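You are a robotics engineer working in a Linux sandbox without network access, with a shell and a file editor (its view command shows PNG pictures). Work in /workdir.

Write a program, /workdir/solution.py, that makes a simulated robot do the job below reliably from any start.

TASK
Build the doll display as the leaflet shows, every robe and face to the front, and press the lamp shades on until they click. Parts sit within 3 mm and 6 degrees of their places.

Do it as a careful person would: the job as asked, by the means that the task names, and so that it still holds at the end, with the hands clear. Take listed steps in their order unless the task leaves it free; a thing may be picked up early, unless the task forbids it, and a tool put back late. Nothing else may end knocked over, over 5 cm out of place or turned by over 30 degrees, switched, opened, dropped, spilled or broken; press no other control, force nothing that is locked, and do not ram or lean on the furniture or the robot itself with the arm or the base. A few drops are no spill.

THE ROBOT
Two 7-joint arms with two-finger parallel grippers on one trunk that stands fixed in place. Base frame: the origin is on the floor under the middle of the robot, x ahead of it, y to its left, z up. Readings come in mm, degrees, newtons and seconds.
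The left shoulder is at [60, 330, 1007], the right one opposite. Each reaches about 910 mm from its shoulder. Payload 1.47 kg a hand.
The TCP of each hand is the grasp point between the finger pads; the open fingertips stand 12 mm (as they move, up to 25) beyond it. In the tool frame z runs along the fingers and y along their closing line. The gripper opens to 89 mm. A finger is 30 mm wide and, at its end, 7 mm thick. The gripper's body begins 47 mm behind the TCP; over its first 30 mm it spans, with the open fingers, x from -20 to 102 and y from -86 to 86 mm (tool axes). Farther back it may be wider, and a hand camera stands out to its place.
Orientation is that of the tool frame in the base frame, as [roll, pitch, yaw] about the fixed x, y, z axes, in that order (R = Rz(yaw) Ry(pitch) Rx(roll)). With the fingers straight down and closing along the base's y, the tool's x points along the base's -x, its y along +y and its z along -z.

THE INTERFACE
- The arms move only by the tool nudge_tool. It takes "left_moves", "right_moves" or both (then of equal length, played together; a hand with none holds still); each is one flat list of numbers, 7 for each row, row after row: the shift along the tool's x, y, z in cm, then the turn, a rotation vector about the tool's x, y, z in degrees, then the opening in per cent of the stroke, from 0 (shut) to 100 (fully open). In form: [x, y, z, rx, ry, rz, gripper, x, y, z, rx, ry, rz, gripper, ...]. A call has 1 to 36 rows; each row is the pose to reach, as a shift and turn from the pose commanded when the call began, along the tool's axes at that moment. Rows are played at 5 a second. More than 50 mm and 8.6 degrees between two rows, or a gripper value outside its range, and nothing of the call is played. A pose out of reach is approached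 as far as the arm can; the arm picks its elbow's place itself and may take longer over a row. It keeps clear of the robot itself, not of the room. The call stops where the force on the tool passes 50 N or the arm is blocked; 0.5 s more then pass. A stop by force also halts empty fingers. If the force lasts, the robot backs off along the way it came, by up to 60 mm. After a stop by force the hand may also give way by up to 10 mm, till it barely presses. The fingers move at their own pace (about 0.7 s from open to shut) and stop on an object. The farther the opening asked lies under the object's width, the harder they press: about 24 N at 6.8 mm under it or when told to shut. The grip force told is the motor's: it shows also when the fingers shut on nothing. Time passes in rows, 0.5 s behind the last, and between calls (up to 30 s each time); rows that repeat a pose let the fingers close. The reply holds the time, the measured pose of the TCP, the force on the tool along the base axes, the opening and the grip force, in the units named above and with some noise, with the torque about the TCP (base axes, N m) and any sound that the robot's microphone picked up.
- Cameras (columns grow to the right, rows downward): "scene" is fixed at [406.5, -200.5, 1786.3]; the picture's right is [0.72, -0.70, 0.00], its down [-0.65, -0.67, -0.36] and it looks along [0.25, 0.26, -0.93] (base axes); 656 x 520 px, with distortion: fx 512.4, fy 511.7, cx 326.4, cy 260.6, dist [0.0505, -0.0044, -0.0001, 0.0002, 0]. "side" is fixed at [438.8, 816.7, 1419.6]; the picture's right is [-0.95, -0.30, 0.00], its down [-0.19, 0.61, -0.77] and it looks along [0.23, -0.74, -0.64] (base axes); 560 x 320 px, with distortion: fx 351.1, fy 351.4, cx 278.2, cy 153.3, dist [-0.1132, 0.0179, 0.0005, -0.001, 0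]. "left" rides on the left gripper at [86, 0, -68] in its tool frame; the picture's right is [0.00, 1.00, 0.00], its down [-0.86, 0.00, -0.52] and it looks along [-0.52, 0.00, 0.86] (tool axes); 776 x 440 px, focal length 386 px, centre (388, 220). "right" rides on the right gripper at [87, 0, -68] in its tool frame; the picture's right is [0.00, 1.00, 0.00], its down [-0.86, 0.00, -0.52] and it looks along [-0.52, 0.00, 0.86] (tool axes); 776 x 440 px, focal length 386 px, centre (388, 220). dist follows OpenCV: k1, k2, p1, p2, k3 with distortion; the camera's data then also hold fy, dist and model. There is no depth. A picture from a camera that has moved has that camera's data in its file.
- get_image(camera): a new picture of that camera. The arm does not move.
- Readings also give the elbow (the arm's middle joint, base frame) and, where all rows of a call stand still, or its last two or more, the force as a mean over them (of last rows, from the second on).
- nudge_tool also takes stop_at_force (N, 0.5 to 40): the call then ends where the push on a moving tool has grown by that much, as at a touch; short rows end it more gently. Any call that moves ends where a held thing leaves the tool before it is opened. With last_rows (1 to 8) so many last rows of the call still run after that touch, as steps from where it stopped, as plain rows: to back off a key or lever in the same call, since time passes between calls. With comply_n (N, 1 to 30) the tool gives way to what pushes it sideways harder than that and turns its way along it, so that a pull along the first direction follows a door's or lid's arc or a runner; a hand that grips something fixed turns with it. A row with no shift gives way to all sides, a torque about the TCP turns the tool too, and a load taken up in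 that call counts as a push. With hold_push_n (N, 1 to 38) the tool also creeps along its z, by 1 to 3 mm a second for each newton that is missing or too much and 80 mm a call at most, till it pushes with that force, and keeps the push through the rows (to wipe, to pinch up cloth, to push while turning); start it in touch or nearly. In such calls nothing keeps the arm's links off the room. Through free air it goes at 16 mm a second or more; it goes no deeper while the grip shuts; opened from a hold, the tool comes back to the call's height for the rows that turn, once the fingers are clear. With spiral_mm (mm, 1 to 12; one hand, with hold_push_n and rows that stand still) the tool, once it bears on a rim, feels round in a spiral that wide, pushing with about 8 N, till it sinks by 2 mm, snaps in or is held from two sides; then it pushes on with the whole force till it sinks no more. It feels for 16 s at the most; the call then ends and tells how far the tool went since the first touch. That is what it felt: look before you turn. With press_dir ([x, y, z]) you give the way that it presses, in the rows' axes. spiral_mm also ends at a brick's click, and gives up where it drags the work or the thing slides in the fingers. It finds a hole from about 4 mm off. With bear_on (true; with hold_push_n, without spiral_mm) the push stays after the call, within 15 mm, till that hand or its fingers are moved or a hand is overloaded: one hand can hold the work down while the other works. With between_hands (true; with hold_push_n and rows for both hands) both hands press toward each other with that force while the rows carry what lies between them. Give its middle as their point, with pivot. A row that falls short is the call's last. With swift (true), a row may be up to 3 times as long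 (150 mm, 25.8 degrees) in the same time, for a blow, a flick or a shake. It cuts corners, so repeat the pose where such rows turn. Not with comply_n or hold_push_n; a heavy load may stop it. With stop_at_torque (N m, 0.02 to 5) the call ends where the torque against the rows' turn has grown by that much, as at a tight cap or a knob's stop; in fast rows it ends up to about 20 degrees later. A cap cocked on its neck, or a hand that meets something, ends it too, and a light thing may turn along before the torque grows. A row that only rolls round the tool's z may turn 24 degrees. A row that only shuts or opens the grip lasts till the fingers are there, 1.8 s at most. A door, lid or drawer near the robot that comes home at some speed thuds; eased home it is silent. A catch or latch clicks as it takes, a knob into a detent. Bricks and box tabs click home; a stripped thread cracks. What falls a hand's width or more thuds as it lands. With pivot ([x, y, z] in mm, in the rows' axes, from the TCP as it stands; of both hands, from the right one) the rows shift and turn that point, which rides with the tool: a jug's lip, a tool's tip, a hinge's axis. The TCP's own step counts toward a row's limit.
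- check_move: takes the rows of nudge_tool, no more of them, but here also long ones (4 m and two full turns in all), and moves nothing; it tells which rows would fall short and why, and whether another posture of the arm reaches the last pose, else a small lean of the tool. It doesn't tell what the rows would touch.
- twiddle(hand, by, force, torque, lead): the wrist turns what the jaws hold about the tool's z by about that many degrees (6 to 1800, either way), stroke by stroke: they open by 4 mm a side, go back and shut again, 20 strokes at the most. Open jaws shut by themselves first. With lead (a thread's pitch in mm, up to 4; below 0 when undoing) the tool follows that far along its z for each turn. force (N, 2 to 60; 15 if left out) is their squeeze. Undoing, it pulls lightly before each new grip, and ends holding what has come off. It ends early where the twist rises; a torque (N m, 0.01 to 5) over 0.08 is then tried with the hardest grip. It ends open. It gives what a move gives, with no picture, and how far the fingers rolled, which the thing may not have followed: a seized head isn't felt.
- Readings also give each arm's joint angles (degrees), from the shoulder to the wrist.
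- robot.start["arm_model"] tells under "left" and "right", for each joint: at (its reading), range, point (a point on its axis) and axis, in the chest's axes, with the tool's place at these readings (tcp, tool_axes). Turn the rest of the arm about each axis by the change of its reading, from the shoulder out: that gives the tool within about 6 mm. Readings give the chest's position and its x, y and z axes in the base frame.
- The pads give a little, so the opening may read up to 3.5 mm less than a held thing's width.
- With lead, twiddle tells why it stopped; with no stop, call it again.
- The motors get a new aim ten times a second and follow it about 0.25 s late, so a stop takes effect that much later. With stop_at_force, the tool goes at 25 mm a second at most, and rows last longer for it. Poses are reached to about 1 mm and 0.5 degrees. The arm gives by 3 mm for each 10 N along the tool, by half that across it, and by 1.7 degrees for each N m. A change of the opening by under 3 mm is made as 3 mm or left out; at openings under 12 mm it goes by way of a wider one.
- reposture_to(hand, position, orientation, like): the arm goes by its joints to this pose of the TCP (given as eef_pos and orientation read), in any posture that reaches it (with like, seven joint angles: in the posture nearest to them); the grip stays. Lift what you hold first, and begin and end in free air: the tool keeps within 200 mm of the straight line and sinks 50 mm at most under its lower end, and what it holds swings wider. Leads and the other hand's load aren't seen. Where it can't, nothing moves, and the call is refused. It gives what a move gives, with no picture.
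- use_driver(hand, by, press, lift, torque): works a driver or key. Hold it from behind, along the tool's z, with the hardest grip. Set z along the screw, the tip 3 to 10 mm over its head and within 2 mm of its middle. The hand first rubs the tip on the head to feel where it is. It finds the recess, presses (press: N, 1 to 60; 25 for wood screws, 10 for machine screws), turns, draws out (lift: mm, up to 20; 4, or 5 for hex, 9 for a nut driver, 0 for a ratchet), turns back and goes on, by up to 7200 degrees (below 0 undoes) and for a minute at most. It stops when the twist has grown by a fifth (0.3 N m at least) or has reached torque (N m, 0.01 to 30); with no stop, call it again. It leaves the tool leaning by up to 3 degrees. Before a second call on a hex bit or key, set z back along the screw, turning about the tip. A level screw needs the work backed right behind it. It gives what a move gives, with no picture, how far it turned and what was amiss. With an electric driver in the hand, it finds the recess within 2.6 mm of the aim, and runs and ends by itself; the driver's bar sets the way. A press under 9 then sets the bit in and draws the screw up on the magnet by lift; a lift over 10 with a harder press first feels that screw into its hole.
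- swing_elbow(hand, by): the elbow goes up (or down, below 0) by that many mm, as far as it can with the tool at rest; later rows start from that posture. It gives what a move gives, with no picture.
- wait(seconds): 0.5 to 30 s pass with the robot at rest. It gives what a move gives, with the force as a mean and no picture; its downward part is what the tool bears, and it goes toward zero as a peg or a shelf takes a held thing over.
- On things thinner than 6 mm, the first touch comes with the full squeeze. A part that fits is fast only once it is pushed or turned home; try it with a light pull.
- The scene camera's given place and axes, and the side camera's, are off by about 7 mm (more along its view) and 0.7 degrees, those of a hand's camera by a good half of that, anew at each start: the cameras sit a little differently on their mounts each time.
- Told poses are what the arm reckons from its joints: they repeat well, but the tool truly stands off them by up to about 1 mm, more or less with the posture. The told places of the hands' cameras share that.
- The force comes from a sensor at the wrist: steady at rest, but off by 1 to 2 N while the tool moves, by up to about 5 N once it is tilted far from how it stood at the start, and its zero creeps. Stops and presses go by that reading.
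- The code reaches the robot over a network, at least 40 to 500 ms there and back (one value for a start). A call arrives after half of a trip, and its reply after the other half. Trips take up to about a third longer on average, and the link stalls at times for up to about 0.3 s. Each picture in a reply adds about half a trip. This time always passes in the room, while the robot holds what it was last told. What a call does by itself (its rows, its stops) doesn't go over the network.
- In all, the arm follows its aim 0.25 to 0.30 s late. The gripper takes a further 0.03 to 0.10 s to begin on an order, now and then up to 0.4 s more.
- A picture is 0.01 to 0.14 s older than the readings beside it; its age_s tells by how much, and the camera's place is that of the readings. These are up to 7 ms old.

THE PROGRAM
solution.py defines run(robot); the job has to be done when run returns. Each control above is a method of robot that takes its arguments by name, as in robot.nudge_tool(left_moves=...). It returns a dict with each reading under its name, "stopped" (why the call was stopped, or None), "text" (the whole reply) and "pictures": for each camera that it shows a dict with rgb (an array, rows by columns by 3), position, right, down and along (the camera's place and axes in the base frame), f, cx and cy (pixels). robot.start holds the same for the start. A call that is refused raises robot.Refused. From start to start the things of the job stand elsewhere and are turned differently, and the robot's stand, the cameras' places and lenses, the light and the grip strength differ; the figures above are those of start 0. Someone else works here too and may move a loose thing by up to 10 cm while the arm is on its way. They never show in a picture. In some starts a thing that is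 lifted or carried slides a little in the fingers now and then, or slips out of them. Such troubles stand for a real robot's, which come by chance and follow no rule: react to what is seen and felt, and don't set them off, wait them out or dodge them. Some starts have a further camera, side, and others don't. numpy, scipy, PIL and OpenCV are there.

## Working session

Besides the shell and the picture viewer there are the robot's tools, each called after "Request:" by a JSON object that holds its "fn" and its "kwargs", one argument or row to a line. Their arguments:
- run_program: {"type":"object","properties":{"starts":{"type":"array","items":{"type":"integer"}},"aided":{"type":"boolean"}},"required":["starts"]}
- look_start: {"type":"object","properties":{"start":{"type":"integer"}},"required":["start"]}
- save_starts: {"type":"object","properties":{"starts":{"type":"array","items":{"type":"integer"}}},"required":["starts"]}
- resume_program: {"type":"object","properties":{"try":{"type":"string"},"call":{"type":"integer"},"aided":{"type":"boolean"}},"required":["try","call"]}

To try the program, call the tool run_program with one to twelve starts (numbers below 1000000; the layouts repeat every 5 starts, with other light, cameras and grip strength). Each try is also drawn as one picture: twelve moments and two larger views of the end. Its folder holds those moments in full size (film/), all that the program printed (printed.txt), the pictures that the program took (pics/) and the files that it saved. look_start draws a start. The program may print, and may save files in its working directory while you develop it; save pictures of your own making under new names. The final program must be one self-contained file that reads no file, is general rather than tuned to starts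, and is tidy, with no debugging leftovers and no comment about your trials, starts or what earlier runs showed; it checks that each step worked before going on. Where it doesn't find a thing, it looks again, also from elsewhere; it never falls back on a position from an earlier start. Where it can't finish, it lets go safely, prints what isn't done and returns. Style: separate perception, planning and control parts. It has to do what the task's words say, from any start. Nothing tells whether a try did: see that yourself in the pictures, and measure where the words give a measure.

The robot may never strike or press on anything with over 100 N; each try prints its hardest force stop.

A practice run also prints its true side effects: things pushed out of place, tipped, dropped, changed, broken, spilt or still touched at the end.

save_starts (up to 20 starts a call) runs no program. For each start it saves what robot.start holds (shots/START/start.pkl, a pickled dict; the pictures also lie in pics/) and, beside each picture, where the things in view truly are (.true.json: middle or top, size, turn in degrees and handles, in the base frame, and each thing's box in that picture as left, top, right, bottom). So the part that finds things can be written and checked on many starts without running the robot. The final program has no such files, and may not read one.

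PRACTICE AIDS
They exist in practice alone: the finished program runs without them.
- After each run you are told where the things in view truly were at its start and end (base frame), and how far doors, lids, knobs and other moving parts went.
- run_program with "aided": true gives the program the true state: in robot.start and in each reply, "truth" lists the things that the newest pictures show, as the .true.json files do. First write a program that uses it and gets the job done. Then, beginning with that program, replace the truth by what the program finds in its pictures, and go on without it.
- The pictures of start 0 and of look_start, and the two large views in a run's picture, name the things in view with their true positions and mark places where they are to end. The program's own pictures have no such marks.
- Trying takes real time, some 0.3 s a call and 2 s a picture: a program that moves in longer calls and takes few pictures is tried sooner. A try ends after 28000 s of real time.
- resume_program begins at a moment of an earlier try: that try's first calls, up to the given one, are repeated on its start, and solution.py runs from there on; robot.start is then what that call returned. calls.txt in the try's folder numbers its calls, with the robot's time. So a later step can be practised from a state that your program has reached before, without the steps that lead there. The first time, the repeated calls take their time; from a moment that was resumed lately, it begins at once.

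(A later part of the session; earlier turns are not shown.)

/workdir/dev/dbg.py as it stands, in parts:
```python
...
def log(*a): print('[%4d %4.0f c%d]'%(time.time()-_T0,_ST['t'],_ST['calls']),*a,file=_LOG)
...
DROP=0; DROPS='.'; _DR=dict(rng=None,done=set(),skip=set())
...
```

Request:
{"fn": "run_program", "kwargs": {
  "starts": [73,74,75,76],
  "aided": true
}}

```text
start 73: the program ran to its end; ended at 1813 s after 1304 calls; force stops 0; side effects: none; picture: runs/041_start73/film.png
truly, at the start (base frame, mm): black dais middle [726.0, 59.0, 755.0], turned -92.0 degrees; red step middle [590.0, 74.0, 765.0], turned -90.0 degrees; gold screen leaf middle [755.0, 364.0, 823.0], turned -13.0 degrees; gold screen leaf middle [745.0, 320.0, 823.0], turned -13.0 degrees; gold screen leaf middle [734.0, 269.0, 823.0], turned -13.0 degrees; blue doll body middle [837.0, -155.0, 763.0], turned -102.0 degrees; tall-hatted doll head middle [699.0, -238.0, 779.0], turned -97.0 degrees; purple doll body middle [595.0, -248.0, 763.0], turned -92.0 degrees; crowned doll head middle [699.0, -182.0, 773.0], turned -79.0 degrees; pink doll body middle [833.0, -251.0, 760.0], turned -71.0 degrees; bare doll head middle [751.0, -266.0, 771.0], turned -106.0 degrees; yellow doll body middle [564.0, -107.0, 760.0], turned -111.0 degrees; bare doll head middle [751.0, -154.0, 771.0], turned -70.0 degrees; green doll body middle [602.0, -359.0, 760.0], turned -91.0 degrees; bare doll head middle [751.0, -210.0, 771.0], turned -88.0 degrees; black lamp stem middle [548.0, 341.0, 785.0], turned -83.0 degrees
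truly, at the end (base frame, mm): black dais middle [726.0, 59.0, 755.0], turned -92.0 degrees; red step middle [551.0, 54.0, 768.0], turned -59.0 degrees; gold screen leaf middle [798.0, 146.0, 823.0], turned -92.0 degrees; gold screen leaf middle [794.0, 56.0, 823.0], turned -92.0 degrees; gold screen leaf middle [789.0, -34.0, 824.0], turned 88.0 degrees; blue doll body middle [837.0, -155.0, 763.0], turned -102.0 degrees; tall-hatted doll head middle [699.0, -238.0, 779.0], turned -97.0 degrees; purple doll body middle [595.0, -248.0, 763.0], turned -92.0 degrees; crowned doll head middle [699.0, -182.0, 773.0], turned -79.0 degrees; pink doll body middle [683.0, 121.0, 780.0], turned -92.0 degrees; bare doll head middle [751.0, -266.0, 771.0], turned -106.0 degrees; yellow doll body middle [681.0, 60.0, 780.0], turned -91.0 degrees; bare doll head middle [683.0, 121.0, 807.0], turned -92.0 degrees; green doll body middle [620.0, -150.0, 760.0], turned -91.0 degrees; bare doll head middle [681.0, 60.0, 807.0], turned -91.0 degrees; black lamp stem middle [548.0, 341.0, 785.0], turned -83.0 degrees
step : the step isn't where it was
step : dropped
step : it can't be made out in the fingers
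step : it can't be made out in the fingers
step : it can't be made out in the fingers
FAILED step
right leaf : the step isn't where it was
right leaf : dropped
green body : dropped
FAILED green body
green tree : dropped

start 74: the program ran to its end; ended at 2982 s after 2065 calls; force stops 0; side effects: none; picture: runs/041_start74/film.png
truly, at the start (base frame, mm): black dais middle [732.0, 63.0, 755.0], turned -85.0 degrees; red step middle [565.0, 52.0, 765.0], turned -95.0 degrees; gold screen leaf middle [723.0, 369.0, 823.0], turned 1.0 degrees; gold screen leaf middle [724.0, 324.0, 823.0], turned 1.0 degrees; gold screen leaf middle [726.0, 271.0, 823.0], turned 1.0 degrees; blue doll body middle [831.0, -150.0, 763.0], turned -84.0 degrees; tall-hatted doll head middle [694.0, -220.0, 779.0], turned -96.0 degrees; purple doll body middle [601.0, -228.0, 763.0], turned -98.0 degrees; crowned doll head middle [694.0, -164.0, 773.0], turned -78.0 degrees; pink doll body middle [817.0, -225.0, 760.0], turned -68.0 degrees; bare doll head middle [747.0, -248.0, 771.0], turned -105.0 degrees; yellow doll body middle [606.0, -137.0, 760.0], turned -102.0 degrees; bare doll head middle [746.0, -136.0, 771.0], turned -69.0 degrees; green doll body middle [634.0, -334.0, 760.0], turned -74.0 degrees; bare doll head middle [746.0, -192.0, 771.0], turned -87.0 degrees; black lamp stem middle [608.0, 360.0, 785.0], turned -98.0 degrees
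truly, at the end (base frame, mm): black dais middle [732.0, 63.0, 755.0], turned -85.0 degrees; red step middle [759.0, 65.0, 785.0], turned 95.0 degrees; gold screen leaf middle [792.0, 159.0, 823.0], turned -85.0 degrees; gold screen leaf middle [640.0, -51.0, 757.0], turned 177.0 degrees; gold screen leaf middle [800.0, 69.0, 823.0], turned -85.0 degrees; blue doll body middle [755.0, 107.0, 823.0], turned -84.0 degrees; tall-hatted doll head middle [756.0, 107.0, 863.0], turned -85.0 degrees; purple doll body middle [763.0, 23.0, 823.0], turned -85.0 degrees; crowned doll head middle [763.0, 23.0, 856.0], turned -85.0 degrees; pink doll body middle [681.0, 119.0, 780.0], turned -85.0 degrees; bare doll head middle [747.0, -247.0, 771.0], turned -106.0 degrees; yellow doll body middle [687.0, 59.0, 780.0], turned -85.0 degrees; bare doll head middle [682.0, 119.0, 807.0], turned -84.0 degrees; green doll body middle [558.0, -35.0, 760.0], turned -85.0 degrees; bare doll head middle [687.0, 59.0, 807.0], turned -84.0 degrees; black lamp stem middle [749.0, 175.0, 823.0], turned -76.0 degrees
purple body : dropped
hatted head : dropped
right leaf : dropped
right leaf : no grip suits it
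FAILED right leaf
middle leaf : dropped
FAILED green body
left bare head : dropped
middle bare head : dropped
middle bare head : it isn't in the fingers
pink tree : the pink tree isn't where it was

start 75: the program ran to its end; ended at 3286 s after 1741 calls; force stops 0; side effects: none; picture: runs/041_start75/film.png
truly, at the start (base frame, mm): black dais middle [715.0, 64.0, 755.0], turned -92.0 degrees; red step middle [560.0, 69.0, 765.0], turned -80.0 degrees; gold screen leaf middle [724.0, 365.0, 823.0], turned -2.0 degrees; gold screen leaf middle [723.0, 320.0, 823.0], turned -2.0 degrees; gold screen leaf middle [722.0, 267.0, 823.0], turned -2.0 degrees; blue doll body middle [823.0, -136.0, 763.0], turned -93.0 degrees; tall-hatted doll head middle [694.0, -215.0, 779.0], turned -94.0 degrees; purple doll body middle [571.0, -243.0, 763.0], turned -109.0 degrees; crowned doll head middle [690.0, -159.0, 773.0], turned -76.0 degrees; pink doll body middle [827.0, -226.0, 760.0], turned -59.0 degrees; bare doll head middle [747.0, -240.0, 771.0], turned -103.0 degrees; yellow doll body middle [557.0, -154.0, 760.0], turned -117.0 degrees; bare doll head middle [741.0, -128.0, 771.0], turned -67.0 degrees; green doll body middle [551.0, -315.0, 760.0], turned -94.0 degrees; bare doll head middle [744.0, -184.0, 771.0], turned -85.0 degrees; black lamp stem middle [594.0, 355.0, 785.0], turned -90.0 degrees
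truly, at the end (base frame, mm): black dais middle [715.0, 64.0, 755.0], turned -92.0 degrees; red step middle [741.0, 63.0, 785.0], turned -93.0 degrees; gold screen leaf middle [709.0, 105.0, 802.0], turned 176.0 degrees; gold screen leaf middle [783.0, 61.0, 823.0], turned -92.0 degrees; gold screen leaf middle [783.0, -29.0, 823.0], turned 88.0 degrees; blue doll body middle [743.0, 104.0, 823.0], turned -93.0 degrees; tall-hatted doll head middle [743.0, 105.0, 863.0], turned -94.0 degrees; purple doll body middle [739.0, 20.0, 823.0], turned -92.0 degrees; crowned doll head middle [739.0, 21.0, 856.0], turned -93.0 degrees; pink doll body middle [672.0, 126.0, 780.0], turned -90.0 degrees; bare doll head middle [666.0, 7.0, 807.0], turned -92.0 degrees; yellow doll body middle [669.0, 66.0, 780.0], turned -92.0 degrees; bare doll head middle [672.0, 126.0, 807.0], turned -91.0 degrees; green doll body middle [666.0, 6.0, 780.0], turned -93.0 degrees; bare doll head middle [669.0, 67.0, 807.0], turned -92.0 degrees; black lamp stem middle [747.0, 173.0, 823.0], turned -32.0 degrees
blue body : dropped
crowned head : dropped
right stem : dropped
left stem : dropped
left leaf : dropped
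left leaf : no grip suits it
FAILED left leaf
yellow body : dropped
green body : dropped
right bare head : dropped

start 76: the program ran to its end; ended at 1690 s after 1168 calls; force stops 0; side effects: none; picture: runs/041_start76/film.png
truly, at the start (base frame, mm): black dais middle [729.0, 48.0, 755.0], turned -88.0 degrees; red step middle [563.0, 41.0, 765.0], turned -97.0 degrees; gold screen leaf middle [702.0, 354.0, 823.0], turned 4.0 degrees; gold screen leaf middle [705.0, 309.0, 823.0], turned 4.0 degrees; gold screen leaf middle [709.0, 256.0, 823.0], turned 4.0 degrees; blue doll body middle [822.0, -155.0, 763.0], turned -72.0 degrees; tall-hatted doll head middle [694.0, -243.0, 779.0], turned -94.0 degrees; purple doll body middle [614.0, -245.0, 763.0], turned -119.0 degrees; crowned doll head middle [691.0, -187.0, 773.0], turned -76.0 degrees; pink doll body middle [814.0, -265.0, 760.0], turned -77.0 degrees; bare doll head middle [748.0, -268.0, 771.0], turned -103.0 degrees; yellow doll body middle [558.0, -162.0, 760.0], turned -117.0 degrees; bare doll head middle [741.0, -156.0, 771.0], turned -67.0 degrees; green doll body middle [624.0, -327.0, 760.0], turned -97.0 degrees; bare doll head middle [745.0, -212.0, 771.0], turned -85.0 degrees; black lamp stem middle [568.0, 281.0, 785.0], turned -109.0 degrees
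truly, at the end (base frame, mm): black dais middle [729.0, 48.0, 755.0], turned -88.0 degrees; red step middle [755.0, 50.0, 785.0], turned -88.0 degrees; gold screen leaf middle [793.0, 141.0, 823.0], turned 92.0 degrees; gold screen leaf middle [797.0, 51.0, 823.0], turned -88.0 degrees; gold screen leaf middle [800.0, -39.0, 823.0], turned 92.0 degrees; blue doll body middle [753.0, 92.0, 823.0], turned -87.0 degrees; tall-hatted doll head middle [753.0, 93.0, 863.0], turned -88.0 degrees; purple doll body middle [757.0, 8.0, 823.0], turned -86.0 degrees; crowned doll head middle [757.0, 8.0, 856.0], turned -87.0 degrees; pink doll body middle [680.0, 106.0, 780.0], turned -87.0 degrees; bare doll head middle [685.0, -13.0, 807.0], turned -87.0 degrees; yellow doll body middle [683.0, 46.0, 780.0], turned -87.0 degrees; bare doll head middle [681.0, 106.0, 807.0], turned -89.0 degrees; green doll body middle [685.0, -13.0, 780.0], turned -88.0 degrees; bare doll head middle [683.0, 46.0, 807.0], turned -88.0 degrees; black lamp stem middle [750.0, 160.0, 823.0], turned -142.0 degrees
step : dropped
step : it can't be made out in the fingers
step : the step isn't where it was
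middle leaf : it didn't come free
middle leaf : dropped
yellow body : dropped
green body : dropped
```

```bash
cd /workdir; cat > dev/g.sh <<'P'
#!/bin/bash
# g.sh run name : the story of one thing
grep -nE "(DROP|plan|PLACED|find|PRINT|RECOVERED|=====|FAILED) $2" runs/$1/log.txt | sed -E 's/\[ *[0-9]+ +[0-9]+ (c[0-9]+)\] */\1 /; s/  +/ /g; s/\[ /[/g; s/ grip .*PINCH/ PINCH/; s/ grip .*//' | awk '!(/plan/ && p==$2){print} {p=$2}' | tail -n +2 | cut -c1-${W:-120} | head -${3:-30}
P
chmod +x dev/g.sh; dev/g.sh 041_start73 step 26; echo; dev/g.sh 041_start76 step; echo; dev/g.sh 041_start73 "green body"; echo;  dev/g.sh 041_start74 "green body" 12
```

```text
41:c50 ===== step 1
42:c50 plan step left (-90,35) (-92,35) dais [750.8 57.1 760. ] -2.4
46:c57 PRINT step : the step isn't where it was
71:c139 find step True [528.7 69.5 740. ] [0. 0. 3.3]
91:c139 ===== step 2
92:c139 plan step left (-87,35) (-92,35) dais [751. 57.1 760. ] -2.4
101:c154 DROP step at [671.1 86.6 782.1]
102:c155 PRINT step : dropped
127:c228 find step True [607.1 79.2 740. ] [0. 0. 0.6]
147:c228 ===== step 3
148:c228 plan step right (40,40) (37,40) dais [751.9 57. 760. ] -2.2 PINCH Jaws(shut=8, open=15)
160:c245 PRINT step : it can't be made out in the fingers
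193:c273 ===== step 4
197:c274 PRINT step : it can't be made out in the fingers
229:c300 ===== step 5
233:c301 PRINT step : it can't be made out in the fingers
234:c301 PRINT FAILED step
270:c393 find step True [600.4 75.5 770.7] [-179.9 57.1 20.7]
330:c512 find step True [607.4 75.2 776.8] [180. 38.8 20.7]
514:c790 find step True [611.4 79. 789.9] [-179.9 -9.8 -159.4]
833:c1187 find step True [520.9 25.2 785.2] [-179.9 -22.2 30.8]
851:c1215 find step True [540.5 58.5 772.4] [179.2 71.1 -149.9]

41:c53 ===== step 1
42:c53 plan step left (83,35) (-88,35) dais [754.5 49.4 760. ] -177.6
51:c69 DROP step at [674.4 68.3 783.5]
52:c70 PRINT step : dropped
85:c99 ===== step 2
89:c100 PRINT step : it can't be made out in the fingers
121:c123 ===== step 3
130:c131 PRINT step : the step isn't where it was
155:c206 find step True [560.5 18. 740. ] [0. 0. -7.2]
175:c206 ===== step 4
176:c206 plan step left (-97,35) (-88,35) dais [754.7 49.1 760. ] 2.4
197:c231 PLACED step seated True turn 0.0
198:c231 RECOVERED step 4

187:c273 find green body False
223:c300 find green body False
474:c661 ===== green body 1
475:c661 plan green body right (44,45) (43,45) dais [678.3 0.3 760. ] -2.1
484:c676 DROP green body at [638.4 -280.9 792.2]
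485:c677 PRINT green body : dropped
524:c790 find green body True [610. -340.8 740. ] [0. 0. -2.7]
530:c790 ===== green body 2
531:c790 plan green body right (-3,45) (-2,45) None [560. -120. 740.] -2.1
553:c815 PLACED green body seated True turn -0.4
554:c815 ===== green body 3
555:c815 plan green body left (-2,45) (-2,45) None [560. -120. 740.] -2.1
577:c841 PLACED green body seated True turn -0.1
578:c841 ===== green body 4
579:c841 plan green body left (-2,45) (-2,45) None [560. -90. 740.] -2.1
601:c861 PLACED green body seated True turn 0.1
602:c861 ===== green body 5
603:c861 plan green body right (-2,45) (-2,45) None [620. -150. 740.] -2.1
625:c887 PLACED green body seated True turn 0.1
626:c887 ===== green body 6
627:c887 plan green body left (-2,45) (-2,45) None [560. -90. 740.] -2.1
649:c913 PLACED green body seated True turn 0.0
650:c913 ===== green body 7
651:c913 plan green body left (-2,45) (-2,45) None [620. -150. 740.] -2.1
673:c933 PLACED green body seated True turn 0.2
674:c933 ===== green body 8
675:c933 plan green body right (-2,45) (-2,45) None [560. -120. 740.] -2.1
697:c959 PLACED green body seated True turn 0.1
698:c959 ===== green body 9
699:c959 plan green body left (-2,45) (-2,45) None [560. -120. 740.] -2.1

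674:c1009 ===== green body 1
675:c1009 plan green body right (6,45) (-4,45) None [560. -270. 740.] 5.0
697:c1032 PLACED green body seated True turn -0.2
698:c1032 ===== green body 2
699:c1032 plan green body right (-4,45) (-4,45) None [560. -30. 740.] 5.0
721:c1057 PLACED green body seated True turn -0.1
722:c1057 ===== green body 3
723:c1057 plan green body left (-4,45) (-4,45) None [560. -30. 740.] 5.0
745:c1083 PLACED green body seated True turn 0.3
746:c1083 ===== green body 4
747:c1083 plan green body left (-4,45) (-4,45) None [560. -30. 740.] 5.0
769:c1103 PLACED green body seated True turn 0.0
```

```bash
cd /workdir && dev/g.sh 041_start74 "right leaf" 8; dev/g.sh 041_start75 "left leaf" 8; dev/g.sh 041_start76 "middle leaf" 14; dev/g.sh 041_start74 "middle bare head" 14; grep -n "look" runs/041_start74/log.txt | awk '/c7[0-9][0-9]\]/' | tail -12 | cut -c1-90; python3 - <<'P'
import cv2,numpy as np,glob
ims=[cv2.imread(sorted(glob.glob('/workdir/runs/041_start%d/film/*.png'%s))[-1]) for s in (74,75)]
cv2.imwrite('/tmp/a.png',np.hstack([cv2.resize(i[90:330,200:460],None,fx=2.6,fy=2.6,interpolation=cv2.INTER_CUBIC) for i in ims]))
P
```

```text
405:c573 ===== right leaf 1
406:c573 plan right leaf left (-88,42) (5,45) dais [809.1 -20.3 746. ] -174.8
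415:c589 DROP right leaf at [657.4 128.7 832.2]
416:c590 PRINT right leaf : dropped
442:c668 find right leaf True [631.2 138.2 758.2] [-90.7 -69.3 -174.2]
457:c690 find right leaf True [631. 138. 758.4] [-91. -69.2 -173.8]
458:c690 ===== right leaf 2
459:c690 plan right leaf NONE
648:c902 ===== left leaf 1
649:c902 plan left leaf left (88,27) (-2,30) dais [787.5 151. 746. ] -2.5
659:c917 DROP left leaf at [735.9 170.7 905.3]
660:c918 PRINT left leaf : dropped
685:c985 find left leaf True [711.1 181.6 800.5] [-90.2 -23.5 175.6]
699:c1007 find left leaf True [711.1 181.7 800.7] [-90.2 -23.4 175.6]
700:c1007 ===== left leaf 2
701:c1007 plan left leaf NONE
76:c99 find middle leaf False
112:c123 find middle leaf False
432:c493 ===== middle leaf 1
433:c493 plan middle leaf left (-86,33) (2,34) dais [797.3 50.8 753. ] -177.6
441:c507 PRINT middle leaf : it didn't come free
462:c561 find middle leaf True [705.7 304.4 746. ] [0. 0. 94.6]
471:c561 ===== middle leaf 2
472:c561 plan middle leaf left (95,30) (2,34) dais [796.8 51. 753. ] 2.4
482:c575 DROP middle leaf at [756.5 48.8 904.5]
483:c576 PRINT middle leaf : dropped
508:c645 find middle leaf True [630.9 90.2 743.9] [-149.1 -89.8 139.5]
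521:c673 find middle leaf True [630.4 90.2 742.8] [-40.8 -89.7 31.3]
522:c673 ===== middle leaf 3
523:c673 plan middle leaf left (-10,65) (94,-25) rack [705.5 305. 746. ] 94.2
996:c1438 ===== middle bare head 1
997:c1438 plan middle bare head right (2,45) (5,45) yellow body [687.3 58.5 784. ] 4.9
1006:c1454 DROP middle bare head at [662.7 16.4 801.1]
1007:c1455 PRINT middle bare head : dropped
1038:c1559 find middle bare head True [551.4 16.5 744. ] [-49.5 61.1 -84. ]
1051:c1605 find middle bare head True [551.5 16.4 743.4] [-46.8 61.2 -81.4]
1052:c1605 ===== middle bare head 2
1053:c1605 plan middle bare head left (-120,40) (-31,45) None [579. 41. 743.4] 33.0 PINCH Jaws(shut=30, open=37)
1060:c1617 PRINT middle bare head : it isn't in the fingers
1091:c1720 find middle bare head True [545.5 13.5 751. ] [-85.4 68.1 -121.4]
1100:c1743 ===== middle bare head 3
1101:c1743 plan middle bare head right (-40,60) (-4,59) None [536.7 60. 751.8] -18.0 PINCH Jaws(shut=8, open=15)
1123:c1768 PLACED middle bare head seated False turn -24.8
1124:c1768 ===== middle bare head 4
513:[ 940 1053 c747]   look 155 l [ 549.9  398.4 1029.5] (0,31) w88.8 ag93
514:[ 942 1056 c751]   look 156 l [ 653.2  359.7 1011.8] (10,45) w88.8 ag33
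515:[ 945 1060 c756]   look 157 l [484.5 301.8 987.5] (-10,52) w88.8 ag54
516:[ 947 1063 c760]   look 158 l [ 520.8  158.5 1030.6] (-15,31) w88.8 ag95
517:[ 949 1068 c765]   look 159 l [694.4  90.8 986.9] (-65,35) w88.8 ag90
518:[ 953 1074 c770]   look 160 l [594.2  85.6 971.5] (5,55) w88.8 ag72
519:[ 957 1081 c777]   look 161 r [ 555.1 -399.7 1041.2] (0,31) w88.8 ag98
520:[ 958 1084 c781]   look 162 r [ 654.8 -361.4 1024.2] (-10,45) w88.8 ag36
521:[ 961 1088 c785]   look 163 r [ 484.7 -303.7  999.1] (10,52) w88.8 ag62
522:[ 963 1092 c789]   look 164 r [ 525.3 -158.8 1040.9] (15,31) w88.8 ag98
523:[ 965 1095 c792]   look 165 r [697.2 -88.3 998.4] (65,35) w88.8 ag89
524:[ 968 1101 c797]   look 166 r [594.5 -87.2 982.2] (-5,55) w88.8 ag73
```

View /tmp/a.png

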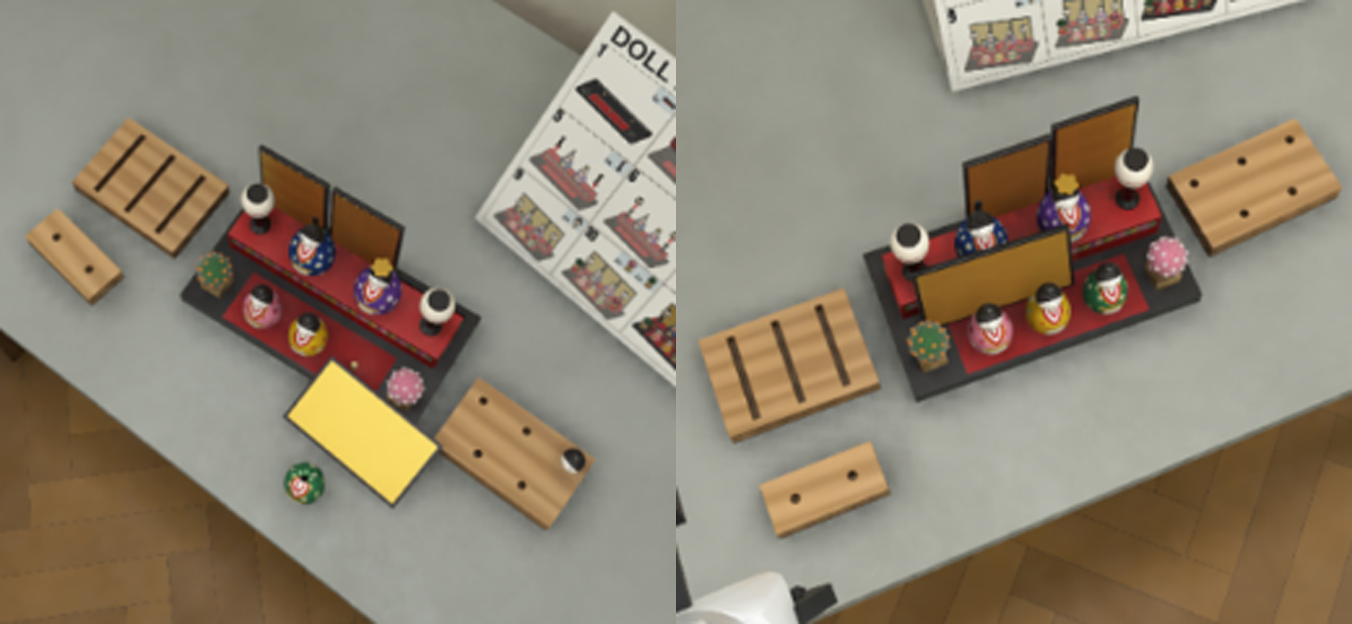

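```bash
cd /workdir && ls && wc -l src/* && cat dev/mk.sh
```

```text
dev
pics
runs
shots
solution.py
src
src_036
src_037b
src_038
start0
    80 src/0_head.py
   143 src/1_solids.py
   240 src/2_kit.py
   446 src/3_fit.py
   257 src/4_scene.py
   327 src/5_plan.py
   469 src/6_control.py
  1962 total
#!/bin/bash
# mk.sh [extra python lines] -> dev build ; mk.sh final -> clean build
cd /workdir; python3 - "$@" <<'P'
import sys,glob
s='\n\n\n'.join(open(f).read().strip('\n') for f in sorted(glob.glob('src/[0-9]*.py')))+'\n'
if sys.argv[1:]!=['final']: s+=open('dev/dbg.py').read()+'\n'.join(sys.argv[1:])+'\n'
compile(s,'solution.py','exec'); open('solution.py','w').write(s); print(len(s.split('\n')),'lines')
P
```

```bash
cd /workdir && cat src/5_plan.py
```

```text
# ------------------------------------------------------------------------------------------------ planning

CRUISE = TABLE + 250  # a hand at this height is clear of all things


class Chain:
    """Kinematics of one arm, from the model that the robot tells."""
    REACH = 644
    EASE = np.array([0.15, 0.15, 0.7, 0.0, 1.0, 0.1, 0.25])
    SEED = np.radians([0, 20, 0, 110, 0, 30, 0])
    # The wrist and the forearm as balls, whose centres lie so far along the sixth and the fifth joint's axes.
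    BALLS = np.array([(-15, 0), (25, 0), (62, 0), (65, 45), (68, 90), (58, 130), (35, 170), (12, 205), (0, 240)])

    def __init__(self, start, hand):
        model = start['arm_model'][hand]
        chest, axes = np.array(start['chest position']), np.array(start['chest axes']).T
        self.at = np.radians(model['at'])
        self.points = np.array(model['point']) @ axes.T + chest
        self.axes = unit(np.array(model['axis']) @ axes.T)
        self.tool = Pose(axes @ np.array(model['tcp']) + chest,
                         Rotation.from_matrix(axes @ np.array(model['tool_axes']).T).as_matrix())
        self.low, self.high = np.radians(model['range']).T
        self.low[3] = np.radians(28)
        self.cross = [np.cross(np.eye(3), axis) for axis in self.axes]

    def forward(self, q):
        """The tool's pose, and each joint's point and axis, at joint angles q (radians)."""
        R, t, points, axes = np.eye(3), np.zeros(3), [], []
        for point, axis, cross, angle in zip(self.points, self.axes, self.cross, q - self.at):
            points.append(R @ point + t)
            axes.append(R @ axis)
            turn = np.eye(3) + np.sin(angle) * cross + (1 - np.cos(angle)) * cross @ cross
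            R, t = R @ turn, R @ (point - turn @ point) + t
        return Pose(t, R) @ self.tool, np.array(points), np.array(axes)

    def bulk(self, q):
        """Points on the wrist and the forearm, in the tool frame."""
        tool, points, axes = self.forward(q)
        centres = points[5] + self.BALLS @ [axes[5], axes[4] * np.sign(axes[4] @ (points[3] - points[5]))]
        return tool.inverse()(centres[:, None] + 45 * FACINGS).reshape(-1, 3)

    def linearise(self, q, goal):
        """By how much the tool misses a goal (a degree counts as 5 mm), and how the joints move it."""
        tool, points, axes = self.forward(q)
        return np.r_[goal.p - tool.p, 5 * tool.turn_to(goal)], np.r_[np.cross(axes, tool.p - points).T, np.degrees(5) * axes.T]

    def agility(self, q):
        """How readily the tool moves in its most sluggish direction, in mm for a radian."""
        return np.linalg.svd(self.linearise(q, self.tool)[1], compute_uv=False)[-1]

    def strain(self, q):
        """Residuals that grow with an awkward posture, and their slopes."""
        margin = np.radians([25, 20, 25, 14, 25, 20, 25])
        over = np.maximum(q - self.high + margin, 0) + np.minimum(q - self.low - margin, 0)
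        return np.r_[self.EASE * q, 6 * over], np.r_[np.diag(self.EASE), np.diag(6. * (over != 0))]

    def stretch(self, p, R):
        """The least distance from the shoulder to the wrist that tool poses allow."""
        x, y, z = np.einsum('...ji,...j->i...', R, self.points[0] - p)
        return np.hypot(np.hypot(x, y) - 76, z + 247)

    def solve(self, goal):
        """The least awkward posture for a tool pose, or None."""
        if self.stretch(goal.p, goal.R) > self.REACH:
            return None
        q = self.SEED
        for _ in range(50):
            miss, slopes = self.linearise(q, goal)
            strain, bend = self.strain(q)
            damping = (0.3 + 2 * np.linalg.norm(miss)) * np.eye(7)
            step = np.linalg.solve(slopes.T @ slopes + bend.T @ bend + damping, slopes.T @ miss - bend.T @ strain)
            size = np.abs(step).max()
            q = np.clip(q + step * min(1, 0.25 / size), self.low, self.high)
            if size < 2e-3:
                break
        return q if np.linalg.norm(miss) < 1 else None

    def follow(self, q, goal):
        """The posture in which the arm arrives when rows lead its tool straight to a goal; None if it doesn't."""
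        if q is None:
            return None
        start = self.forward(q)[0]
        steps = int(np.linalg.norm(self.linearise(q, goal)[0]) / 20) + 2
        for share in np.minimum(np.arange(1, steps + 3) / steps, 1):
            miss, slopes = self.linearise(q, start.toward(goal, share))
            q = q + slopes.T @ np.linalg.solve(slopes @ slopes.T + 4 * np.eye(6), miss)
            if np.any(q < self.low) or np.any(q > self.high - 0.1):
                return None
        return q if np.linalg.norm(miss) < 1 else None


def grips_for(kind, bites, tilts):
    """The tool's poses in a thing's frame, at spin zero."""
    return [Pose((-near, 0, height), leaning(0, tilt)) @ Pose((corner * (inset - 15), 0, inset + 1 - fingertip(kind.jaws.shut)))
            for height, near, corner, inset in bites for tilt in tilts]


def pinches(shape, pose):
    """Tool poses at which the pads meet a shape from opposite sides in any way, each with its width and what speaks against it.

    The shape's two sides are mapped in cells of 2 mm. The pads must meet much the same width whether they are a little off or not.
    """
    def covered(sides, half, lag):
        return np.maximum.accumulate(maximum_filter1d(sides, 2 * half + 1, axis=-2), axis=-1)[..., ::2, lag:lag + sides.shape[-1] - 2]

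    skin = pose(np.concatenate([points for solid in shape.solids for points in (solid.points, solid.surface(shape.radius / 20)[0])]))
    for R in leaning(*np.mgrid[-180:180:10, 0:61:20].reshape(2, -1)):
        local, middle = skin @ R, pose(shape.centre) @ R
        corner = local.min(0) - (14, 0, 0)
        x, _, z = ((local - corner) // 2).astype(int).T
        sides = np.full((2, x.max() + 8, z.max() + 4), -9999.)
        np.maximum.at(sides, ([[0], [1]], x, z), np.outer((1, -1), local[:, 1]))
        inner, outer, chord = covered(sides, 6, 0), covered(sides, 8, 2), covered(maximum_filter(sides[0], 5) + sides[1], 6, 0)
        doubt = outer.sum(0) - np.minimum(inner.sum(0), chord)
        for i, k in np.argwhere((doubt < 2.5) & (np.minimum(inner.sum(0), chord) > 7) & (chord < OPEN - 7)):
            width = inner[:, i, k].sum()
            at = np.array([corner[0] + 4 * i + 1, inner[0, i, k] - width / 2, corner[2] + 2 * k + 5 - fingertip(width)])
            if R[2] @ at + fingertip(width) * R[2, 2] - 13 * abs(R[2, 0]) > TABLE:
                yield Pose(R @ at, R), width, doubt[i, k] + width / 30 + abs(at[0] - middle[0]) / 12


def pointing(point, R):
    """The tool's pose at which the lower corner of the shut fingers lies at a point."""
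    tips = hand_cloud(0, False)
    return Pose(point - R @ (tips[np.argmin(tips @ R[2])] * (1, 0, 1)), R)


@dataclass
class Transfer:
    """How a thing is gripped at its start (the tool's pose is in the thing's frame), where it is let go, and how far it then sinks."""
    arm: object
    posture: np.ndarray
    jaws: Jaws
    start: Pose
    grip: Pose
    base: object
    local: Pose
    sink: float = 0

    @property
    def target(self):
        return located(self.base, self.local)

    def taking(self, pose):
        """The tool's pose for the grip when the thing turns out to be a little off its start. The hand doesn't roll with it."""
        hub = self.grip(12 * UP) * UP
        return (self.start @ self.grip).turned(self.start.turn_to(pose) * UP, self.start(hub)).shifted(pose(hub) - self.start(hub))


class Planner:
    """Chooses grips, resting places and ways through the air."""
    ROOM_MERIT = np.array([-np.inf, 0, 3, 5, 6, 6.5])

    def __init__(self, scene, arms):
        self.scene, self.arms = scene, arms
        self.latest = None  # the tool's pose that the last plan leads to first
        self.shunned = []   # such poses that didn't work out

    def rate(self, kind, jaws, pose, grips, terrain, spins=SPINS):
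        """How well each arm could hold a thing at a pose, by arm, spin and grip."""
        spins = pose.R @ rotation('xyz', 0, 0, np.arange(spins) * 360 / spins)
        R = spins[:, None] @ np.array([grip.R for grip in grips])
        p = pose.p + np.array([grip.p for grip in grips]) @ spins.transpose(0, 2, 1)
        stretch = np.array([arm.chain.stretch(p, R) for arm in self.arms])
        tilt, heading = np.degrees(np.arcsin(R[..., 2, 0].clip(-1, 1))), np.arctan2(R[..., 0, 1], -R[..., 1, 1])
        merit = -np.abs(tilt - kind.tilt) / 8 - heading ** 2 / 2 - np.maximum(stretch - 590, 0) / 15 - 40 * R[..., 2, 1] ** 2
        merit[(stretch > Chain.REACH - 4) | (np.abs(R[..., 2, 1]) > 0.45) | (R[..., 2, 2] > 0.1) | (tilt < -47)] = -np.inf
        for tool in self.shunned:
            merit -= 4 * ((np.linalg.norm(p - tool.p, axis=-1) < 20) & (np.sum(R * tool.R, axis=(-2, -1)) > 2.9))
        usable = np.isfinite(merit).any(0)
        cloud = np.r_[hand_cloud(jaws.open), hand_cloud(jaws.shut, False)]
        if usable.any():
            clouds = cloud @ R[usable].transpose(0, 2, 1).astype(np.float32) + p[usable, None].astype(np.float32)
            merit[:, usable] += self.ROOM_MERIT[terrain.room(clouds)]
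        return merit

    def posture(self, chain, start, end, terrain):
        """The posture at one tool pose from which the arm gets on best to another, with a cost; (inf, None) without any."""
        def clear(*postures):
            return all(q is not None and terrain.admits(pose(chain.bulk(q))) for q, pose in zip(postures, (start, end)))

        first, last = chain.solve(start), chain.solve(end)
        overhead = max(chain.stretch(pose.p + terrain.lift(pose(hand_cloud(OPEN))) * UP, pose.R) for pose in (start, end))
        if overhead > chain.REACH + 3 or not clear(first, last):
            return np.inf, None
        options = [(6, first)]
        for pair in (first, chain.follow(first, end)), (chain.follow(last, start), last):
            if clear(*pair):
                options.append((max(0, 65 - min(map(chain.agility, pair))) / 8, pair[0]))
        return min(options, key=lambda option: option[0])

    def free_spots(self, thing, R, terrain):
        """Poses for a thing, turned by R, at places on the table with room round them; the handiest first."""
        start, shape = thing.source, thing.shape
        points, normals, _ = shape.spots
        footprint = np.r_[points, points + 25 * normals] @ R.T * (1, 1, 0) + 12.5 * UP
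        middle, foot = R @ shape.centre * (1, 1, 0), (shape.points @ R[2]).min() * UP
        spots = [np.array([x, y, TABLE]) for x in range(560, 760, 30) for y in range(-420, 520, 30)]
        spots = [spot for spot in spots if terrain.lift(spot - middle + footprint) < 0]
        spots.sort(key=lambda spot: np.hypot(2 * (spot[0] - 580), spot[1] - (thing.home.p[1] + start.p[1]) / 2))
        return [Pose(spot - middle - foot, R) for spot in spots]

    def destinations(self, thing, terrain):
        """Groups of places for a thing, as (base, pose, cost of each turn about its axis), the better groups first.

        Where the fingers have no room at its home, it may be let go part of the way in; a leaf between two others then leans
        forward. Failing that, it goes to where it can be gripped anew: upright or, at last, lying so that it can be stood up.
        """
        turns, kind, home = np.abs(wrap(np.arange(SPINS), SPINS)), thing.kind, thing.home
        right = np.where(np.arange(SPINS) % (SPINS // kind.symmetry) == 0, 0, np.inf)
        groups = [[(thing.support, home, right)]]
        if kind is LEAF:
            groups += [[(thing.support, home @ Pose((0.3, 0, 7), rotation('xyz', 0, -lean, 0)), right + lean) for lean in (3, 4, 5)]]
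        else:
            groups += [[(thing.support, home.shifted(height * UP), right + 2 * height) for height in (2, kind.entry / 2)]]
        yield from groups
        places = [] if kind.keyed else [(thing.support, home, 0.5 * turns)]
        if thing.holder:
            places += [(thing.holder, Pose.upright(hole.p, hole.yaw if kind.keyed else home.yaw), right if kind.keyed else 0.5 * turns)
                       for hole in self.scene.free_holes(thing)]
        else:
            places += [(None, spot, 0.5 * turns) for spot in self.free_spots(thing, home.R, terrain)[:9:3]]
        yield places
        grips, (every, first, _) = grips_for(kind, kind.flanks, [-45, -40, -35, *range(50, 95, 5)]), kind.sides

        def merit(pose):
            return self.rate(kind, kind.jaws, pose, grips, terrain)[:, first::every].max(1)

        onward = np.max([merit(pose) for _, pose, _ in sum(groups, places)], axis=0)
        for lean in kind.repose, thing.source.tilt:
            spots = [spot for heading in range(0, 360, 60) for spot in self.free_spots(thing, rotation('ZY', heading, lean), terrain)[:24:6]]
            costs = [-np.max(merit(spot) + onward) for spot in spots]
            yield [(None, spots[k], np.full(SPINS, costs[k])) for k in np.argsort(costs)[:8]]

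    def holds(self, thing, terrain):
        """Sets of grips by which a thing may be taken, the usual ones first: jaws, grips, and merits by arm, spin and grip."""
        kind, pose, first_spin = thing.kind, thing.pose, np.where(np.arange(SPINS) == 0, 0, -np.inf)[:, None]
        if thing.held:
            yield thing.base.jaws, [thing.local.inverse()], np.array([first_spin - (0 if arm is thing.base else np.inf) for arm in self.arms])
            return
        bites, tilts = (kind.bites, range(-45, 70, 5)) if pose.tilt < 30 else (kind.flanks, range(-180, 180, 5))
        grips, (every, first, cost) = grips_for(kind, bites, tilts), kind.sides
        merit = self.rate(kind, kind.jaws, pose, grips, terrain) - 2.5 * np.repeat(np.arange(len(bites)), len(tilts))
        merit[:, np.arange(SPINS) % every != first] -= cost
        usable = np.flatnonzero(np.isfinite(merit).any((0, 1)))
        yield kind.jaws, [grips[k] for k in usable], merit[..., usable]
        itself, groups, sets = Terrain([(thing.shape, pose)]), defaultdict(list), []
        for tool, width, cost in pinches(thing.shape, pose) if thing.base is None else ():
            groups[Jaws(2 * round(width / 2), 2 * round(width / 2) + 7)].append((pose.inverse() @ tool, cost))
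        for jaws, group in groups.items():
            grips, costs = zip(*group)
            merit = self.rate(kind, jaws, pose, grips, terrain, 1) - costs
            best = [k for k in np.argsort(-merit.max((0, 1)))[:60] if itself.room((pose @ grips[k])(hand_cloud(jaws.open)))][:12]
            sets.append((jaws, [grips[k] for k in best], merit[..., best] + first_spin))
        yield from sorted(sets, key=lambda entry: -entry[2].max(initial=-np.inf))[:4]

    def transfer(self, thing):
        """The best way to bring a thing home or, where that can't be done in one go, nearer to it; None if there is none."""
        terrain = Terrain(self.scene.bodies(thing, bearing=False))
        options = (self.match(thing, *hold, places, terrain) for hold in self.holds(thing, terrain) if np.isfinite(hold[2]).any()
                   for places in self.destinations(thing, terrain) if places)
        found = next(filter(None, options), None)
        self.latest = found and (found.target if thing.held else found.start) @ found.grip
        return found

    def shun(self):
        """Makes later plans keep off the tool's pose that the last one led to."""
        self.shunned += [self.latest] if self.latest else []
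        self.latest = None

    def match(self, thing, jaws, grips, take, places, terrain):
        """The best transfer by one of the grips to one of the places, or None."""
        gives = [self.rate(thing.kind, jaws, pose, grips, terrain) for _, pose, _ in places]
        merit = np.array([[take + np.roll(give, -turn, axis=1) - cost for turn, cost in enumerate(costs)]
                          for give, (_, _, costs) in zip(gives, places)])
        best, found = -np.inf, None
        for index in np.argsort(-merit, axis=None)[:40]:
            if merit.flat[index] <= best:
                break
            place, turn, arm, spin, grip = np.unravel_index(index, merit.shape)
            (base, pose, _), arm = places[place], self.arms[arm]
            grip = Pose.upright((0, 0, 0), spin * 360 / SPINS) @ grips[grip]
            target = pose @ Pose.upright((0, 0, 0), turn * 360 / SPINS)
            cost, posture = self.posture(arm.chain, (target if thing.held else thing.pose) @ grip, target @ grip, terrain)
            if merit.flat[index] - cost > best:
                best, sink = merit.flat[index] - cost, target.p[2] - thing.home.p[2] if base is thing.support else 0
                found = Transfer(arm, posture, jaws, thing.pose, grip, base, base.pose.inverse() @ target if base else target, sink)
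        return found

    def touch(self, point):
        """An arm, its posture and the tool's pose at which the shut fingers touch a point of the display."""
        terrain, tool = Terrain(self.scene.bodies()), pointing(point, leaning(self.scene.dais.pose.yaw, 45))
        options = [(arm, *self.posture(arm.chain, tool.shifted(30 * UP), tool, terrain)) for arm in self.arms]
        arm, _, posture = min(options, key=lambda option: option[1] + np.linalg.norm(option[0].pose.p - point) / 100)
        return arm, posture, tool

    def routes(self, arm, goal):
        """Ways over the things to a tool pose, or to as near above it as is clear; low and short ways first."""
        held = self.scene.held_by(arm)
        terrain, cloud = Terrain(self.scene.bodies()), hand_cloud(round(arm.width))
        if held:
            cloud = np.concatenate([cloud] + [pose(points) for shape, pose in self.scene.load(held, held.local)
                                              for points in (shape.points[::3], shape.spots[0])])
        start, arrival, routes = arm.pose, arm.chain.follow(arm.joints, goal), []
        clouds = [np.r_[cloud, arm.chain.bulk(q)] for q in np.linspace(arm.joints, arm.joints if arrival is None else arrival, 9)]
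        detours = [(x, y) for x in (580, 650) for y in range(-250, 450, 130)] if held else []
        for via in [(start.p[:2] + goal.p[:2]) / 2] + detours:
            corners = np.array([start.p[:2], via, goal.p[:2]])
            along = np.r_[0, np.cumsum(np.linalg.norm(np.diff(corners, axis=0), axis=1) + 1e-3)]
            shares = np.linspace(0, 1, 2 + int(max(along[-1] / 22, np.linalg.norm(start.turn_to(goal)) / 5)))
            poses = [start.toward(goal, share) for share in shares]
            for pose, share in zip(poses, shares):
                pose.p[:2] = [np.interp(share * along[-1], along, coordinate) for coordinate in corners.T]
            z = maximum_filter1d([pose.p[2] + terrain.lift(pose(clouds[round(8 * share)])) for pose, share in zip(poses, shares)], 3)
            z[0], z[-1] = max(z[0], start.p[2]), max(z[-1], goal.p[2])
            z = np.maximum(np.minimum(np.maximum.accumulate(z), np.maximum.accumulate(z[::-1])[::-1]), np.linspace(z[0], z[-1], len(z)))
            routes.append((z.mean() + 0.15 * along[-1], [Pose((*pose.p[:2], height), pose.R) for pose, height in zip(poses, z)]))
        return [route for _, route in sorted(routes, key=lambda entry: entry[0])[:3]]

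    def aloft(self, arm, pose, spare=15):
        """A tool pose over the given one that is clear of everything and leaves some of the reach to spare."""
        held = self.scene.held_by(arm)
        pose = Pose((*pose.p[:2], max(pose.p[2], CRUISE + (held.shape.height if held else 0))), pose.R)
        for _ in range(30):
            if arm.chain.stretch(pose.p, pose.R) > Chain.REACH - spare:
                pose = pose.shifted(10 * unit((arm.chain.points[0] - pose.p) * (1, 1, 0)))
        return pose
```

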